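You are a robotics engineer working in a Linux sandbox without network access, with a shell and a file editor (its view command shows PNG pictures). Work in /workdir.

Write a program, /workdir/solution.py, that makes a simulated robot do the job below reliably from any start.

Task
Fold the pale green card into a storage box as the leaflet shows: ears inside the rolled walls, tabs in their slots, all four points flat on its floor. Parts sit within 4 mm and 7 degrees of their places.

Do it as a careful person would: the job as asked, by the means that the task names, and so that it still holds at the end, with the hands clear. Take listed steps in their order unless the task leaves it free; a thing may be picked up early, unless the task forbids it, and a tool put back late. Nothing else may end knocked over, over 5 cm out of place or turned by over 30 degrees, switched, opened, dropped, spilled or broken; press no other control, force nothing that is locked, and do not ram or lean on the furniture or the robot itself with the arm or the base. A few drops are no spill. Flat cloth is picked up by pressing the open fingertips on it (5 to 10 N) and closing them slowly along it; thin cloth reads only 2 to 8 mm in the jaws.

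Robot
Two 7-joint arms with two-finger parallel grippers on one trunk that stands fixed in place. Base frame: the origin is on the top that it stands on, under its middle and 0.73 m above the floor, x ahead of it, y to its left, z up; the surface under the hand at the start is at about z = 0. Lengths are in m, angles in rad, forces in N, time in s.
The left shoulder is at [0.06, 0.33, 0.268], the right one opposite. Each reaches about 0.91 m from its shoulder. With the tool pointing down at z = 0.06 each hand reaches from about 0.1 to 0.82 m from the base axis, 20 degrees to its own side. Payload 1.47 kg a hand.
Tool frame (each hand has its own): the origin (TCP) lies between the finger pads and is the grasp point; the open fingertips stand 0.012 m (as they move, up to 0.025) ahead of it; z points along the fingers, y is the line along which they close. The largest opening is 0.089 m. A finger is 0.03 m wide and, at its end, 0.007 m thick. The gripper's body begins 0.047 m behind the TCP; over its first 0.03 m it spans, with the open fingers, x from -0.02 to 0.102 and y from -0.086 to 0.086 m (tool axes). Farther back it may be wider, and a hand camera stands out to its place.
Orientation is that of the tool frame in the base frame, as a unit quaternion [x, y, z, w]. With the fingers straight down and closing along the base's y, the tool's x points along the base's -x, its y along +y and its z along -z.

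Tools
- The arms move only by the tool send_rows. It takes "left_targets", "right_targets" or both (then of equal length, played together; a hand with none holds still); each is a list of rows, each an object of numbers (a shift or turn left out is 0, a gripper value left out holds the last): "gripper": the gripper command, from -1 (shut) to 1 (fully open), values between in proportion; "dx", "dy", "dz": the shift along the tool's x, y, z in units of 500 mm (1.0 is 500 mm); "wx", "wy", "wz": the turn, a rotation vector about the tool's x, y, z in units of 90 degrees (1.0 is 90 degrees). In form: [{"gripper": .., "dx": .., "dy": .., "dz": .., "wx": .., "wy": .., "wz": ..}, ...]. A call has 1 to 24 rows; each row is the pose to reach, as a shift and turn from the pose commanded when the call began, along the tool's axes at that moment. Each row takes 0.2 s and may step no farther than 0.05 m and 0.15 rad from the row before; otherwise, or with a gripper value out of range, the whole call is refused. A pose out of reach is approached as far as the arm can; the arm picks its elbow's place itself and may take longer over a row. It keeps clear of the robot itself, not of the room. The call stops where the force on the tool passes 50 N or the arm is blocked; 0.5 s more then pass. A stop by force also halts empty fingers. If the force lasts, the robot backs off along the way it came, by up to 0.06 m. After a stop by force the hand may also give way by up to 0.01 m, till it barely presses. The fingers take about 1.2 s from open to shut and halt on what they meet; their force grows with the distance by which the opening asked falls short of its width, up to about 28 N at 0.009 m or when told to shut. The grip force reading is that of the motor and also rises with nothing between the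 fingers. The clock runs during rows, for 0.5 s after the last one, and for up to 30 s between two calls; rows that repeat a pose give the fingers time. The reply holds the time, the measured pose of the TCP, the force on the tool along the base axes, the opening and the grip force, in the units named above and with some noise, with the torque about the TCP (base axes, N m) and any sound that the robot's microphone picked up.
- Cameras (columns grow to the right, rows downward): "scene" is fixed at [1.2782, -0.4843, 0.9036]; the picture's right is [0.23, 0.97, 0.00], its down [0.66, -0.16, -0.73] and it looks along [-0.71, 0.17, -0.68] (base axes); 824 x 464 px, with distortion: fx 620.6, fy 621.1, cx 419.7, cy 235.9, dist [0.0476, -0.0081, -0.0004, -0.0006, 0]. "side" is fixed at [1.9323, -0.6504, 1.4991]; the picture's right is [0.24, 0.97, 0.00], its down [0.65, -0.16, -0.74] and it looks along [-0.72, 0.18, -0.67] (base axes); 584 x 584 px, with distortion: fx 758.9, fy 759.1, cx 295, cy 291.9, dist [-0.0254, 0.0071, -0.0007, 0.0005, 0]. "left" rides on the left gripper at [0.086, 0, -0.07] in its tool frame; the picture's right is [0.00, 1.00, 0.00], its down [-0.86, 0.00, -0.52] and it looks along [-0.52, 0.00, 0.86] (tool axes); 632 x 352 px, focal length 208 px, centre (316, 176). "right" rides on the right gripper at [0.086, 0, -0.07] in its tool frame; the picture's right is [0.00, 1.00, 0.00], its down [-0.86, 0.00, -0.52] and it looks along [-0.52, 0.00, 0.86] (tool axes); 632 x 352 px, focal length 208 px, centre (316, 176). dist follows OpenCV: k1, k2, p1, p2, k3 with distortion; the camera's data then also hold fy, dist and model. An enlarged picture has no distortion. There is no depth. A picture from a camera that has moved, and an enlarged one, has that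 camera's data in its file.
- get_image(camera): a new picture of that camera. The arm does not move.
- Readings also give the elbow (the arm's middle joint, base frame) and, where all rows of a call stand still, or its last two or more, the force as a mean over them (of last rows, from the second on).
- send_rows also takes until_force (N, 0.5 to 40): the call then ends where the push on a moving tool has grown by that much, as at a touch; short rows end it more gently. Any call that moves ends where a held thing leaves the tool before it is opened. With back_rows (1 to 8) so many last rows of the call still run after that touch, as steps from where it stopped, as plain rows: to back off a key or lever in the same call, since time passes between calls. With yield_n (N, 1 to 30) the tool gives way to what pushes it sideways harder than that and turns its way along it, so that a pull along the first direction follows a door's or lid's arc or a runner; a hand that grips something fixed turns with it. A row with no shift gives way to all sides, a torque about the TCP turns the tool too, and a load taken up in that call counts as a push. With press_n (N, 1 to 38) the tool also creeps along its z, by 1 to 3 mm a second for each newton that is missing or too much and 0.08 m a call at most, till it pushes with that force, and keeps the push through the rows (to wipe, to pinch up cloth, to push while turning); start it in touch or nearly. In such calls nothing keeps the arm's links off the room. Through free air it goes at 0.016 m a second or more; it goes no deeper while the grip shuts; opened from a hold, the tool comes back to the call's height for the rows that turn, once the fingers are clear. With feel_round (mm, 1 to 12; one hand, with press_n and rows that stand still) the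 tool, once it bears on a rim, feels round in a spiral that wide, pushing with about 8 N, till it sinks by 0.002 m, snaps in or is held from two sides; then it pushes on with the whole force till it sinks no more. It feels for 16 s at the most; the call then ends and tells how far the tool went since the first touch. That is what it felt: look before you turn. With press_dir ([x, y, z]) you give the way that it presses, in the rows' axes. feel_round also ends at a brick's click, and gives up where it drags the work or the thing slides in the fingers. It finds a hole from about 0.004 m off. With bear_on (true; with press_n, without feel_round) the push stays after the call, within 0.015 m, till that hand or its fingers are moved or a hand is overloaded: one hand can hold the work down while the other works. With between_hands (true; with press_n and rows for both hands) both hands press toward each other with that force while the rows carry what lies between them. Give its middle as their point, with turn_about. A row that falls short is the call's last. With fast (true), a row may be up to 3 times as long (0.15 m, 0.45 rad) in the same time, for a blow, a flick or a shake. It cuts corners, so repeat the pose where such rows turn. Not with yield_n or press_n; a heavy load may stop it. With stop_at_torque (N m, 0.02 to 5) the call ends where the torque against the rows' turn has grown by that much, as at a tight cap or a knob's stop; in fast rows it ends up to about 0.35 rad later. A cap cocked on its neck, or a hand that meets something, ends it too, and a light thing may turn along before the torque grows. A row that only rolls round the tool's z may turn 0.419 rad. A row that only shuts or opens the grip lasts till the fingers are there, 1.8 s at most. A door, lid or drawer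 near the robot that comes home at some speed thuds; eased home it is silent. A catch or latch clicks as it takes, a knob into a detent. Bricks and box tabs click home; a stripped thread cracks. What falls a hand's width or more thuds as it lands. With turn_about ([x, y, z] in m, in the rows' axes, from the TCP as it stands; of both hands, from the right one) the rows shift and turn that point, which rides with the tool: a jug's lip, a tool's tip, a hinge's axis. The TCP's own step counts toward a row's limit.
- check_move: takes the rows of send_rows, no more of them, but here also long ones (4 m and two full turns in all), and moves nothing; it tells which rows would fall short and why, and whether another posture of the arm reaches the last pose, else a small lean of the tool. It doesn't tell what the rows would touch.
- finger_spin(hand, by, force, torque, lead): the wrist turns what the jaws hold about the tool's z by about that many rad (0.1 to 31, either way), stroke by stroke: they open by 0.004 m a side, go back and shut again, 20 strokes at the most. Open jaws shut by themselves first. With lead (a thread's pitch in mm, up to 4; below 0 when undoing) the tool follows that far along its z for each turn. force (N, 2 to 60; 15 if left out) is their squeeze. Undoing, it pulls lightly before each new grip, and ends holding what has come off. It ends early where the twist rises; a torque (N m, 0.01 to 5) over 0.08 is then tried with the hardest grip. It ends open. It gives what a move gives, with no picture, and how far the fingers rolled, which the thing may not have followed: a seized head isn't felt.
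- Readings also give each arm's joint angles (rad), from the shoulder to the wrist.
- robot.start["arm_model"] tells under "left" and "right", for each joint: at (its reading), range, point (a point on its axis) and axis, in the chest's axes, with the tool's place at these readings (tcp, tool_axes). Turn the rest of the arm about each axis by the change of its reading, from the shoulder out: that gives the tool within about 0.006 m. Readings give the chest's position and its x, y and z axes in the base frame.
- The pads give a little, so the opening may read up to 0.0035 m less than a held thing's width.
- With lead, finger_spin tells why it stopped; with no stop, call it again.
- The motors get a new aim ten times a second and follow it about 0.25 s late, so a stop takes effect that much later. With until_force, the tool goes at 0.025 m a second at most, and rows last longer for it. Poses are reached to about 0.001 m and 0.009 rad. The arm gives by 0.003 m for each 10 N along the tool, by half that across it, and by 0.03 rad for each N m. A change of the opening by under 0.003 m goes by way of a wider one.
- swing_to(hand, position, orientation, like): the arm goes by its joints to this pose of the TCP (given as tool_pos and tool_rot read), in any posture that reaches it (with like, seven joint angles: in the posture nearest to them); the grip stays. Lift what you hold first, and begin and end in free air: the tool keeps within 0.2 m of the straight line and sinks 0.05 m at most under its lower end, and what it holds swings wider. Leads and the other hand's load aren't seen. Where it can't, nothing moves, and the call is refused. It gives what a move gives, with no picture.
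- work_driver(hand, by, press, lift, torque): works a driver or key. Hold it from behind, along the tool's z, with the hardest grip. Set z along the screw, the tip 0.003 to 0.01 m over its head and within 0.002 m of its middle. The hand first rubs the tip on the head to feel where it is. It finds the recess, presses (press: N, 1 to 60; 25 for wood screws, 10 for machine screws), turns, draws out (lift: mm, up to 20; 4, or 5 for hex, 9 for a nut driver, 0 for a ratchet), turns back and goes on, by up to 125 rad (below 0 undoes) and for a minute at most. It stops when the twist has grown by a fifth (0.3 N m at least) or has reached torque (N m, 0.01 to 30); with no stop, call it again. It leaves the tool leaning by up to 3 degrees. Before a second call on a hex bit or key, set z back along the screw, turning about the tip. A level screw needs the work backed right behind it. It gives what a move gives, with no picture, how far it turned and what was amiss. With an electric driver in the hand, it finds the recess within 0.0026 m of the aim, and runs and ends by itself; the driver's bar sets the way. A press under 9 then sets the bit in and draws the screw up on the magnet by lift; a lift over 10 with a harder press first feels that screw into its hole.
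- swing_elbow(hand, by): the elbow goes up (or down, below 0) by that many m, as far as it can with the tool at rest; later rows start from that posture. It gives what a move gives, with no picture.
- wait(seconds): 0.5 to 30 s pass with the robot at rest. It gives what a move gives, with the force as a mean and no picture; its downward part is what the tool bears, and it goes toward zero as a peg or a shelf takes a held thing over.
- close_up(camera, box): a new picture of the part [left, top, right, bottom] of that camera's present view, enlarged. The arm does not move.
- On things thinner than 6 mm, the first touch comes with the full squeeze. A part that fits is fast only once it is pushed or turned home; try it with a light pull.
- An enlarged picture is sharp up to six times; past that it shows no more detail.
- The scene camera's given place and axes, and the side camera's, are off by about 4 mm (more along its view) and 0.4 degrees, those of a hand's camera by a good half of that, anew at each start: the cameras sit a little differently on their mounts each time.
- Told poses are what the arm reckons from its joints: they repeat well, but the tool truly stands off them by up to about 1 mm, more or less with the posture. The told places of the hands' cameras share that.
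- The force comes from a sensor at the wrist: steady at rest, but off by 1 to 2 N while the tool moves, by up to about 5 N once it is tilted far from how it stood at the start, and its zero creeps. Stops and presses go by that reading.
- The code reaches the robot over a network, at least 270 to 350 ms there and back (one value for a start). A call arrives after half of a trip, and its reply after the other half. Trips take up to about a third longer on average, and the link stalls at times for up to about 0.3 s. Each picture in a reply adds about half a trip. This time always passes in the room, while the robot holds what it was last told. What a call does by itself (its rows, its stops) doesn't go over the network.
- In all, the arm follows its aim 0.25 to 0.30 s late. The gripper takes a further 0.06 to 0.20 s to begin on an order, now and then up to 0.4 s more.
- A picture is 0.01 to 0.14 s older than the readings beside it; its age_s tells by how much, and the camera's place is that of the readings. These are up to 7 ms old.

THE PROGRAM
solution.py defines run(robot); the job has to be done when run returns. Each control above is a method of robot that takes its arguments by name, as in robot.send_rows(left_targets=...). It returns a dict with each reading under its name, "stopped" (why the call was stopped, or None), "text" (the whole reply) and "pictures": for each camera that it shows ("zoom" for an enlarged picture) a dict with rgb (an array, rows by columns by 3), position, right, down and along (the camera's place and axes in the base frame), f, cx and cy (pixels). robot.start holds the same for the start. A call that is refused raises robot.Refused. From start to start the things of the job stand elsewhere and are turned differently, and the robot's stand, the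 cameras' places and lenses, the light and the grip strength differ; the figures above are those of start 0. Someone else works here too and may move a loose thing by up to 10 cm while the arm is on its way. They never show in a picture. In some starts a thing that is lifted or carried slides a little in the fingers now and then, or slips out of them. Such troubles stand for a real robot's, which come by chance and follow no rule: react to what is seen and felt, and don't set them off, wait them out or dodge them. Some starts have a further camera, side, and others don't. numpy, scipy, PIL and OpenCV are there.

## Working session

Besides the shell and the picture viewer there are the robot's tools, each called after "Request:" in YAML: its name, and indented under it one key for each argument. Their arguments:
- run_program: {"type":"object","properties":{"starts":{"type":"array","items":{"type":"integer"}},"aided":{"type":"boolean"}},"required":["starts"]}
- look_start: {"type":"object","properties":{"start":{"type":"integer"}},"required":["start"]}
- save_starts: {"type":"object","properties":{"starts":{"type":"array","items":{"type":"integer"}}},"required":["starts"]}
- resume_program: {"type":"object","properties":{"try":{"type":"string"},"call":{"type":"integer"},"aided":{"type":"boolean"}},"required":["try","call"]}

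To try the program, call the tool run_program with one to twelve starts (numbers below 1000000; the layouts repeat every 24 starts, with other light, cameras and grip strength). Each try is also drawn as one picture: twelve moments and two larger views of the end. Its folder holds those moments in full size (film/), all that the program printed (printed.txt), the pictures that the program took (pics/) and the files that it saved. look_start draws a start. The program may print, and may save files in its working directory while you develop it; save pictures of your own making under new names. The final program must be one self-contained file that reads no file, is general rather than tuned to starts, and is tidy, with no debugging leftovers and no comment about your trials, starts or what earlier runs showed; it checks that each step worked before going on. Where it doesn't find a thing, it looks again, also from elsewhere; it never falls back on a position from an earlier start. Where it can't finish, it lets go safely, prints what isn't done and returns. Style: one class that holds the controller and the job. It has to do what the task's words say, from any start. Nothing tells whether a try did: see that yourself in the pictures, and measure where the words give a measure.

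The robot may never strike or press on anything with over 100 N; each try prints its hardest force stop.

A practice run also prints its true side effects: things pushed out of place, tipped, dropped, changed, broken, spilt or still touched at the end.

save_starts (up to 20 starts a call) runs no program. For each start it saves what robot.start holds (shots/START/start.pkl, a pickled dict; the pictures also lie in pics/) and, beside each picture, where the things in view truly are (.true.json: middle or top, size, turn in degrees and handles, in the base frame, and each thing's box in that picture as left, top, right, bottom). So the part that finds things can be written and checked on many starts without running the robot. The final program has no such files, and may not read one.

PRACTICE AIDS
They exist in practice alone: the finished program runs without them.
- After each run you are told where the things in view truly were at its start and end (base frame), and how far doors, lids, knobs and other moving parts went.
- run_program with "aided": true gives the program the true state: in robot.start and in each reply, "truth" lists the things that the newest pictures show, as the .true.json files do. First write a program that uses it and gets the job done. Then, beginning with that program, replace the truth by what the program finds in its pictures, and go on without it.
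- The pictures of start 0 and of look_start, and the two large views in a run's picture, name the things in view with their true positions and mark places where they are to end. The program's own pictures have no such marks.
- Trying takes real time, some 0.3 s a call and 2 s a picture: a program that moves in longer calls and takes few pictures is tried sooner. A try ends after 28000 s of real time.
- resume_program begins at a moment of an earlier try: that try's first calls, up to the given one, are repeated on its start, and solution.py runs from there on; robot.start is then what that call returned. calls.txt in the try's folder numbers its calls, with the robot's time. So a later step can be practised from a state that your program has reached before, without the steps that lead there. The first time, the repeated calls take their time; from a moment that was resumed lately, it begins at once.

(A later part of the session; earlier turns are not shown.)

View /workdir/pics/m.png

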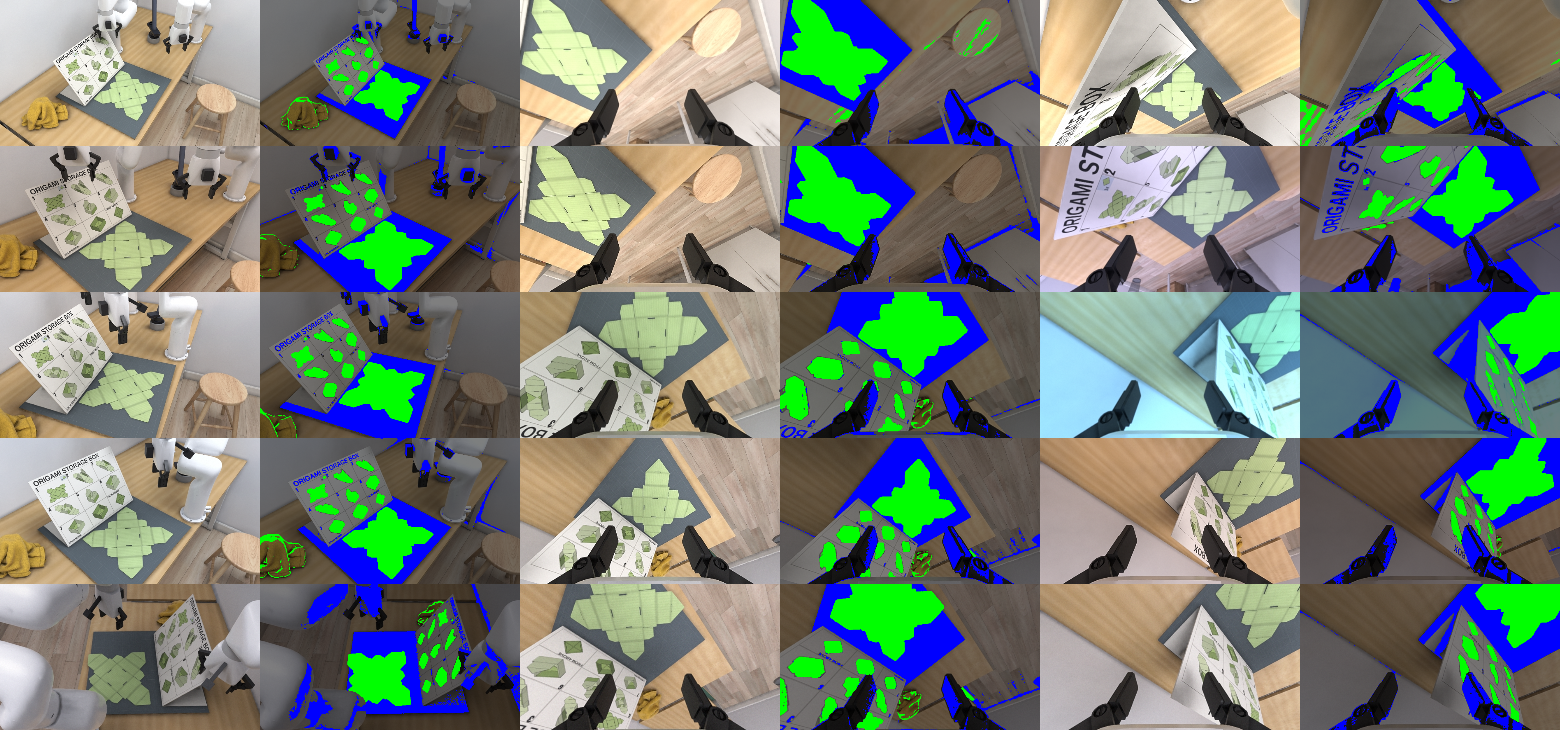

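```bash
cd /workdir && ls && cat src/a_head.py
```

```text
dev
pics
runs
shots
solution.py
src
start0
summ.py
"""Fold the pale green card into a storage box.

The arm nearer the card does the folding, always at the same spot of the board, while the
other arm holds the card down. Each flap is creased, raised, rolled in and pressed till its
tab clicks; then the box is turned to bring the next flap to that spot. The eared flaps come
first. Card springs back, so every crease is bent well past the angle that it has to keep.

Lengths are in mm and angles in degrees. A flap's frame has its origin on the board under the
middle of the floor, x along the flap and z up. The board's frame has y toward the leaflet.
"""
import cv2
import numpy as np
from scipy.optimize import least_squares
from scipy.spatial.transform import Rotation

UP = np.array([0.0, 0.0, 1.0])

# The card. Flaps 0 and 2 have ears; a flap is a wall, a rim, an inner wall and a point.
FLOOR = 55.0
EARED_FLAP = ((50, 52.5, 52.5), (5, 50.5, 50.5), (47, 50.5, 47), (45, 47, 2))  # length, half widths
PLAIN_FLAP = ((50, 56, 56), (5, 47.7, 47.7), (47, 47.7, 47), (45, 47, 2))
EAR_OUTLINE = ((2, 0), (48, 0), (48, 20), (38, 40), (2, 40))
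EAR_CREASE, EAR_LENGTH = 52.5, 40.0
WALL_CREASE, RIM_CREASE, INNER_CREASE, POINT_CREASE, TIP = 55.0, 105.0, 110.0, 157.0, 202.0
WALL_MIDDLE, WALL_TOP = 52.5, 52.0

# Angles of a flap's wall, rim, inner wall and point.
FLAT, CREASED, ROLLED = (0, 0, 0, 0), (48, 17, 60, -52), (90, 90, 90, -90)

# The board, and the line across it where the leaflet stands.
BOARD_TOP, BOARD_HALF_WIDTH, BOARD_FRONT, LEAFLET_FOOT = 9.0, 240.0, -267.5, 70.0

# The robot.
FULL_OPENING, FINGER_HALF_WIDTH, CAMERA_OFFSET, CAMERA_HEIGHT = 88.8, 15.0, 86.0, 94.0
HOLDER_LEAN, HOLDING_FORCE, WRIST_RANGE, OVER_LEAFLET = 40.0, 11.0, 140.0, 340.0


def wrap(angle):
    return (angle + 180.0) % 360.0 - 180.0


def heading(angle):
    """The horizontal unit vector at this angle."""
    return np.array([np.cos(np.radians(angle)), np.sin(np.radians(angle)), 0.0])


def bearing(vector):
    return np.degrees(np.arctan2(vector[1], vector[0]))


def rotation(degrees):
    return Rotation.from_rotvec(degrees, degrees=True).as_matrix()


def rotation_vector(matrix):
    return Rotation.from_matrix(matrix).as_rotvec(degrees=True)


def to_base(frame, points):
    """Points of a frame (x, y, yaw) that lies on the board, in the base frame."""
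    axes = np.array([heading(frame[2]), heading(frame[2] + 90), UP])
    return np.asarray(points, float) @ axes + [frame[0], frame[1], BOARD_TOP]


def to_frame(frame, points):
    axes = np.array([heading(frame[2]), heading(frame[2] + 90), UP])
    return (np.asarray(points, float) - [frame[0], frame[1], BOARD_TOP]) @ axes.T


def flap_frame(card, flap):
    return np.array([card[0], card[1], card[2] + 90 * flap])


def around(crease, angle, radius):
    """Distance and height of a point that swings round a crease of the flat card."""
    x, z, _ = radius * heading(angle)
    return crease + x, 1 + z


def card_panels(card, folds):
    """The corners of each panel, 2 mm thick, in the base frame."""
    def slab(frame, outline, normal):
        return to_base(frame, np.vstack([outline + normal, outline - normal]))

    square = np.array([(-FLOOR, -FLOOR, 1), (FLOOR, -FLOOR, 1), (FLOOR, FLOOR, 1), (-FLOOR, FLOOR, 1)])
    panels, across = [slab(card, square, UP)], np.array([0.0, 1.0, 0.0])
    for flap, angles in enumerate(folds):
        frame, start = flap_frame(card, flap), np.array([WALL_CREASE, 0, 1])
        slopes = [heading(a)[[0, 2, 1]] for a in np.cumsum(angles[:4])]
        normals = [np.array([-slope[2], 0, slope[0]]) for slope in slopes]
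        for side, ear in zip((-1, 1), angles[4:] if flap % 2 == 0 else ()):
            cos, sin, _ = heading(ear)
            out = side * cos * across + sin * normals[0]
            outline = start + side * EAR_CREASE * across + np.array(EAR_OUTLINE) @ [slopes[0], out]
            panels.append(slab(frame, outline, cos * normals[0] - side * sin * across))
        for (length, near, far), slope, normal in zip(PLAIN_FLAP if flap % 2 else EARED_FLAP, slopes, normals):
            end = start + length * slope
            outline = np.array([start - near * across, end - far * across, end + far * across, start + near * across])
            panels.append(slab(frame, outline, normal))
            start = end
    return panels


def finger_reach(opening):
    """How far the fingertips stand ahead of the TCP."""
    return np.sqrt(55.0 ** 2 - (opening / 2 - 9.0) ** 2) - 29.9


def tool_axes(camera, lean=(0, 0, 0)):
    """Fingers down with the camera toward this bearing, then leant by a rotation vector."""
    return rotation(lean) @ np.column_stack([heading(camera), heading(camera - 90), -UP])


def tool_pose(frame, tip, camera, opening=0.0, lean=0.0, lean_toward=0.0):
    """TCP, axes and opening that put the middle of the fingertips at a point of a frame."""
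    axes = tool_axes(frame[2] + camera, lean * heading(frame[2] + lean_toward + 90))
    return to_base(frame, tip) - axes[:, 2] * finger_reach(opening), axes, opening


def pad_pose(frame, pad, x, z, camera, opening):
    """The pose with the end of the outer (pad 1) or inner (pad -1) finger's pad at x, z."""
    return tool_pose(frame, (x - pad * opening / 2, 0, z), camera, opening)


def project(view, points, mount=np.zeros(6)):
    """Pixels of base-frame points; mount is the shift and turn of the camera on its mount."""
    axes = np.array([view['right'], view['down'], view['along']])
    local = (points - 1000 * np.asarray(view['position'])) @ axes.T
    local = local + np.cross(np.radians(mount[3:]), local) + mount[:3]
    x, y = np.moveaxis(np.clip(local[..., :2] / np.maximum(local[..., 2:], 5.0), -3, 3), -1, 0)
    k1, k2, p1, p2, k3 = view.get('dist', np.zeros(5))
    r2 = np.minimum(x * x + y * y, 1.0)
    scale = 1 + r2 * (k1 + r2 * (k2 + r2 * k3))
    u = x * scale + 2 * p1 * x * y + p2 * (r2 + 2 * x * x)
    v = y * scale + 2 * p2 * x * y + p1 * (r2 + 2 * y * y)
    return np.stack([view['f'] * u + view['cx'], view.get('fy', view['f']) * v + view['cy']], -1) - 0.5


def sample(image, pixels):
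    pixels = pixels.astype(np.float32)
    return cv2.remap(image, pixels[..., 0], pixels[..., 1], cv2.INTER_LINEAR)


def fill(shape, outlines):
    """A mask of the convex hulls of these sets of pixels."""
    mask = np.zeros(shape, np.uint8)
    for outline in outlines:
        cv2.fillConvexPoly(mask, cv2.convexHull(np.round(outline * 16).astype(np.int32)), 1, shift=4)
    return mask


def classify(view):
    """The view with maps of greenness, yellowness and of what looks like card and board.

    Wood, board and paper are all about equally green by this measure, so the bulk of the
    picture gives its zero whatever the camera's colour cast.
    """
    r, g, b = np.moveaxis(np.asarray(view['rgb'], np.float32) + 4, -1, 0)
    neutral = r ** 0.6 * b ** 0.4
    green = g - neutral * np.percentile(cv2.blur(g / neutral, (5, 5)), 35)
    light, yellow = cv2.blur(g, (3, 3)), cv2.blur(np.log(r / b), (3, 3))
    bright = np.percentile(light, 90)
    card = (cv2.blur(green, (3, 3)) > 0.06 * light + 2) & (yellow < 0.9) & (light > 0.2 * bright)
    board = (light > 0.22 * bright) & (light < 0.66 * bright) & (yellow < np.median(yellow)) & ~card
    return dict(view, green=green, yellow=yellow, card=card, board=board)
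```

```bash
cd /workdir && cat dev/lib0.py && cat dev/shots.py && cat dev/b.sh && ls dev
```

```text
import numpy as np, cv2, pickle
from scipy.spatial.transform import Rotation as Rot, Slerp
np.set_printoptions(precision=4, suppress=True, linewidth=160)
UP=np.array([0,0,1.])
def unit(v):
    v=np.asarray(v,float); return v/np.linalg.norm(v)
def frame(z,x):
    z=unit(z); x=unit(np.asarray(x,float)-np.dot(x,z)*z)
    return np.column_stack([x,np.cross(z,x),z])
def rotv(v): return Rot.from_rotvec(v).as_matrix()
def logm(R): return Rot.from_matrix(R).as_rotvec()
def rz(a): return rotv([0,0,a])
D=np.radians
class Bot:
    def __init__(s,robot):
        s.r=robot; s.last=robot.start; s.cmd={}; s.n=0; s.truth={}; s.cams={}
        s.note(robot.start)
        for h in ('left','right'): s.sync(h)
    def meas(s,h):
        return np.array(s.last[h+'_tool_pos']), Rot.from_quat(s.last[h+'_tool_rot']).as_matrix()
    def sync(s,h): s.cmd[h]=s.meas(h)
    def note(s,rep):
        if 'left_tool_pos' in rep or 'right_tool_pos' in rep: s.last={**s.last,**rep}
        tr=rep.get('truth')
        if tr:
            if isinstance(tr,dict): tr=tr.get('things',tr)
            s.seen={t['name'].replace('pale green storage box','').strip() or 'floor':t for t in tr}
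            s.truth.update(s.seen)
        return rep
    def call(s,name,**kw):
        s.n+=1
        rep=s.note(getattr(s.r,name)(**kw))
        ex=[l for l in rep['text'].split('\n') if l and not l.startswith(('time_s','left_','right_','chest','left joints allow','right joints allow')) and 'cx and cy' not in l]
        ex=[l for l in ex if l!='taken' and 'by as much as was asked' not in l]
        if ex: print(f'<{s.n}>',' | '.join(ex)[:400])
        return rep
    def row(s,h,p,R,g):
        p0,R0=s.cmd[h]
        d=R0.T@(p-p0)/0.5; w=logm(R0.T@R)/(np.pi/2)
        r=dict(dx=d[0],dy=d[1],dz=d[2],wx=w[0],wy=w[1],wz=w[2])
        if g is not None: r['gripper']=g
        return {k:float(v) for k,v in r.items()}
    def dense(s,h,way,step,turn):
        out=[]; p0,R0=s.cmd[h]
        for w in way:
            p,R=np.asarray(w[0],float),w[1]; g=w[2] if len(w)>2 else None
            dw=logm(R0.T@R)
            n=max(1,int(np.ceil(max(np.linalg.norm(p-p0)/step,np.linalg.norm(dw)/turn)-1e-9)))
            for i in range(1,n+1): out.append((p0+(p-p0)*i/n,R0@rotv(dw*i/n),g))
            p0,R0=p,R
        return out
    def go(s,step=0.04,turn=0.13,left=None,right=None,**kw):
        paths={h:s.dense(h,w,step,turn) for h,w in (('left',left),('right',right)) if w}
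        n=max(map(len,paths.values()))
        for h in paths: paths[h]+= [paths[h][-1]]*(n-len(paths[h]))
        for i in range(0,n,24):
            p0s=dict(s.cmd)
            rep=s.call('send_rows',**{h+'_targets':[s.row(h,*w) for w in P[i:i+24]] for h,P in paths.items()},**kw)
            for h,P in paths.items():
                s.cmd[h]=P[i:i+24][-1][:2]
                off=np.linalg.norm(s.meas(h)[0]-s.cmd[h][0])
                if off>0.004 and not rep['stopped'] and 'press_n' not in kw: print('OFF',h,off,s.last[h+'_joint angles'])
                if 'press_n' in kw or (off>0.004 and not rep['stopped']): s.sync(h)
                elif rep['stopped']:
                    m=s.meas(h)[0]; Q=[p0s[h]]+[w[:2] for w in P[i:i+24]]; best=None
                    for (a,Ra),(c,Rc) in zip(Q,Q[1:]):
                        f=np.clip((m-a)@(c-a)/max((c-a)@(c-a),1e-12),0,1); x=a+f*(c-a); e=np.linalg.norm(x-m)
                        if best is None or e<best[0]: best=(e,x,Ra@rotv(f*logm(Ra.T@Rc)))
                    s.cmd[h]=best[1:]
            if rep['stopped'] or 'out of reach' in rep['text']: break
        return rep
    def mv(s,h,way,**kw): return s.go(**{h:way},**kw)
    def grip(s,h,g): return s.mv(h,[(*s.cmd[h],g)])
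    def show(s,h,tag=''):
        p,R=s.meas(h); L=s.last
        print(f"[{s.n}] {tag} {h} t={L['time_s']} err={((p-s.cmd[h][0])*1e3).round(1)} F={L[h+'_force']} o={L[h+'_opening']}")
    def zoom(s,cam,pt,half):
        if cam not in s.cams: s.cams[cam]=s.r.start['pictures'].get(cam) or s.call('get_image',camera=cam)['pictures'][cam]
        c=s.cams[cam]
        v=np.asarray(pt)-c['position']; z=v@c['along']
        u=c['cx']+c['f']*(v@c['right'])/z; w=c['cy']+c['f']*(v@c['down'])/z
        H,W=c['rgb'].shape[:2]; a=c['f']*half/z; b=a*W/H
        box=[int(max(0,u-b)),int(max(0,w-a)),int(min(W,u+b)),int(min(H,w+a))]
        return s.call('close_up',camera=cam,box=box)
    def hz(s,h,pt,half):
        p,R=s.meas(h); c=p+R@[0.086,0,-0.07]; v=R.T@(np.asarray(pt)-c); z=v@[-.517,0,.856]
        u=316+208*v[1]/z; w=176+208*(v@[-.856,0,-.517])/z; a=max(30,208*half/z); bb=a*632/352
        return s.call('close_up',camera=h,box=[int(max(0,u-bb)),int(max(0,w-a)),int(min(632,u+bb)),int(min(352,w+a))])
    def angles(s,tag=''):
        print(f'[{s.n}] {tag}',{k:t['now'] for k,t in s.seen.items() if 'now' in t and abs(t['now'])>0.5}, {k:s.seen['floor'][k] for k in('centre','yaw','tilt')} if 'floor' in s.seen else '')
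def tipof(o): return np.sqrt(.055**2-(o/2-.009)**2)-.0299
def gcmd(o): return float(np.clip(o/0.0888*2-1,-1,1))
ZB=0.009
class KF:
    "card frame: x along the working flap, z up from the board"
    def __init__(s,c,ang):
        s.o=np.array([c[0],c[1],ZB]); s.R=rz(ang); s.ang=ang
    def p(s,x,y,z): return s.o+s.R@np.array([x,y,z])*1e-3
    def v(s,x,y,z): return s.R@np.array([x,y,z],float)
    def inv(s,p): return s.R.T@(np.asarray(p)-s.o)*1e3
    def tool(s,r,z,t,o,side,cam=1,y=0):
        "pose that puts the end of the outer (side=1) / inner (-1) pad or the middle (0) at (r,z); t tilt deg"
        t=D(t); zt=s.v(-np.sin(t),0,-np.cos(t)); n=s.v(np.cos(t),0,-np.sin(t))
        return s.p(r,y,z)-zt*tipof(o*1e-3)-n*side*o*0.5e-3, frame(zt,s.v(0,cam,0))
def chain(w,be):
    w,be=D(w),D(be); e=lambda a:np.array([np.cos(a),np.sin(a)])
    return np.array([55,1.])+50*e(w)+5*e(w+be/2)+47*e(w+be)
def rod(a,t):
    K=np.array([[0,-a[2],a[1]],[a[2],0,-a[0]],[-a[1],a[0],0]]); return np.eye(3)+np.sin(t)*K+(1-np.cos(t))*K@K
class Arm:
    def __init__(s,h,st):
        m=st['arm_model'][h]; o=np.array(st['chest position'])
        s.q0=np.array(m['at']); s.lim=np.array(m['range']); s.pt=np.array(m['point'])+o
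        s.ax=np.array(m['axis']); s.ax/=np.linalg.norm(s.ax,axis=1)[:,None]; s.tcp=np.array(m['tcp'])+o; s.R=np.array(m['tool_axes']).T
    def fk(s,q):
        R=np.eye(3); t=np.zeros(3); pts=[];axs=[]
        for i in range(7):
            pts.append(R@s.pt[i]+t); axs.append(R@s.ax[i])
            r=rod(s.ax[i],q[i]-s.q0[i]); t=t+R@(s.pt[i]-r@s.pt[i]); R=R@r
        return R@s.tcp+t,R@s.R,np.array(pts),np.array(axs)
    def ik(s,p,R,q=None,it=100,up=0.0):
        if q is None:
            d=p-s.pt[0]; q=np.array([np.arctan2(d[1],d[0])*s.ax[0][2],0.5,0,1.6,0,1.0,0])
            Q=s.fk(q)[1]; M=Q.T@R; q[6]=np.arctan2(M[1,0]-M[0,1],M[0,0]+M[1,1])*np.sign(s.ax[6]@s.R[:,2])
        q=np.array(q,float)
        for _ in range(it):
            P,Q,pts,axs=s.fk(q)
            e=np.r_[p-P,0.3*logm(R@Q.T)]
            J=np.vstack([np.cross(axs,P-pts).T,0.3*axs.T])
            dq=J.T@np.linalg.solve(J@J.T+2e-4*np.eye(6),e)
            if up:
                g=np.r_[np.cross(axs[:3],pts[3]-pts[:3])[:,2],0,0,0,0]; dq+=up*(np.eye(7)-np.linalg.pinv(J)@J)@g
            dq*=min(1,0.3/np.abs(dq).max())
            q=np.clip(q+dq,s.lim[:,0]+0.03,s.lim[:,1]-0.03)
            if np.abs(dq).max()<1e-4: break
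        return q,np.linalg.norm(e)
def swing(b,h,p,R):
    q,e=Arm(h,b.r.start).ik(np.array(p),R,up=1.0); print('swing',h,q,round(e,4))
    b.call('swing_to',hand=h,position=list(map(float,p)),orientation=list(map(float,Rot.from_matrix(R).as_quat())),like=list(map(float,q))); b.sync(h); b.cmd[h]=(np.array(p),R)
    print(b.last[h+'_joint angles'])
LOC={'floor':(0,0),'left wall':(80,0),'right wall':(-80,0),'left rim':(107.5,0),'right rim':(-107.5,0),'back wall':(0,-80),'front wall':(0,80),'back rim':(0,-107.5),'front rim':(0,107.5),'left inner wall':(133.5,0),'right inner wall':(-133.5,0),'back inner wall':(0,-133.5),'front inner wall':(0,133.5)}
PIV={'left wall':(55,0),'right wall':(-55,0),'back wall':(0,-55),'front wall':(0,55)}
def pose(b,turn=0):
    "card frame from truth: x along the 'left' flap, turned by turn deg"
    T=b.seen; A=[];B=[]
    for k,t in T.items():
        side=k.split()[0]
        if k in PIV: A.append(PIV[k]); B.append(t['pivot'])
        flat=all(abs(T.get(side+n,{'now':9})['now'])<1.5 for n in (' wall',)) and abs(t.get('now',0))<1.5
        if k in LOC and (k=='floor' or flat): A.append(LOC[k]); B.append(t['centre'])
    A=np.array([complex(*a) for a in A])*1e-3; B=np.array([complex(*a[:2]) for a in B])
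    r=np.sum((B-B.mean())*np.conj(A-A.mean())); r/=abs(r); c=B.mean()-r*A.mean()
    return KF([c.real,c.imag],np.angle(r)+D(turn))
FLIP=rz(np.pi)
def track(arm,q,path):
    "worst joint margin when the path is followed from q"
    m=9; p0,R0=path[0][:2]
    for w in path:
        p,R=w[:2]; dw=logm(R0.T@R); n=int(max(np.linalg.norm(p-p0)/0.05,np.linalg.norm(dw)/0.2))+1
        for i in range(1,n+1):
            q,e=arm.ik(p0+(p-p0)*i/n,R0@rotv(dw*i/n),q,it=12)
            m=min(m,np.minimum(q-arm.lim[:,0],arm.lim[:,1]-q).min() if e<1e-3 else -e)
        p0,R0=p,R
    return m,q
def canon(arm,p,R):
    best=None
    for j7 in (None,-2,2):
        q=None
        if j7 is not None: q=q0.copy(); q[6]=j7
        q,e=arm.ik(p,R,q,up=1.0)
        if j7 is None: q0=q
        s=e*100+0.1*abs(q[4])+0.1*abs(q[2])
        if best is None or s<best[0]: best=(s,q,e)
        if e<1e-4 and abs(q[2])<0.3: break
    return best[1:]
def travel(b,h,q,p,R):
    arm=Arm(h,b.r.start); q0=np.array(b.last[h+'_joint angles']); n=int(np.abs(q-q0).max()/0.12)+1
    p0,R0=b.cmd[h]; a,Ra=arm.fk(q0)[:2]; way=[]
    for i in range(1,n):
        P,Q=arm.fk(q0+(q-q0)*i/n)[:2]; P=P+(p0-a)*(1-i/n); P[2]=max(P[2],min(p0[2],p[2])); way.append((P,Q))
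    b.mv(h,way+[(p,R)],step=0.048,turn=0.145)
    d=np.abs(np.array(b.last[h+'_joint angles'])-q)
    if d.max()>0.35:
        print('posture off',np.array(b.last[h+'_joint angles']).round(2),q.round(2))
        b.call('swing_to',hand=h,position=list(map(float,p)),orientation=list(map(float,Rot.from_matrix(R).as_quat())),like=list(map(float,q))); b.cmd[h]=(np.array(p),R)
def choose(b,h,paths,show=True):
    arm=Arm(h,b.r.start); out=[]; now=np.array(b.last[h+'_joint angles'])
    for i,P in enumerate(paths):
        q,e=canon(arm,*P[0][:2]); m,_=track(arm,q,P); out.append((m if e<1e-3 else -1,i,q))
    m,i,q=max(out,key=lambda o:min(o[0],0.4)-0.01*np.abs(o[2]-now).max())
    if show: print('choose',[round(float(o[0]),2) for o in out],i,q.round(2))
    travel(b,h,q,*paths[i][0][:2]); return i
def begin(b,h,path,show=True):
    Fs=[np.eye(3),FLIP]
    return Fs[choose(b,h,[[(w[0],w[1]@F) for w in path] for F in Fs],show)]
def top(b,h,pt,z=0.27,tag='',t=25):
    "look down at pt"
    paths=[]
    for a in range(0,360,45):
        r=rz(D(a))[:,0]; R=frame(-UP*np.cos(D(t))+r*np.sin(D(t)),r)
        paths.append([(np.array([pt[0],pt[1],0])-R@[-.517,0,.856]*z-R@[0.086,0,-0.07],R)])
    choose(b,h,paths,show=False); b.call('get_image',camera=h); b.angles(tag)
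import json,glob,pickle,numpy as np
def load(s):
    st=pickle.load(open(f'/workdir/shots/{s}/start.pkl','rb')); T={}
    for f in glob.glob(f'/workdir/shots/{s}/pics/*.true.json'):
        d=json.load(open(f))
        for t in (d if isinstance(d,list) else d.get('things',d)): T[t['name']]=t
    fr=lambda t: None if t is None else np.array([t['centre'][0]*1e3,t['centre'][1]*1e3,t['yaw']])
    return st,fr(T.get('pale green storage box')),fr(T.get('storage box board'))
#!/bin/bash
cat /workdir/dev/lib0.py "$@" > /workdir/solution.py
b.sh
chainsim.py
e1.py
e10.py
e11.py
e12.py
e13.py
e14.py
e15.py
e16.py
e17.py
e18.py
e19.py
e2.py
e20.py
e21.py
e22.py
e23.py
e24.py
e25.py
e26.py
e27.py
e28.py
e29.py
e3.py
e4.py
e5.py
e6.py
e7.py
e8.py
e9.py
geo.py
kin.py
lib0.py
mont.py
rect.py
shots.py
tcls.py
```

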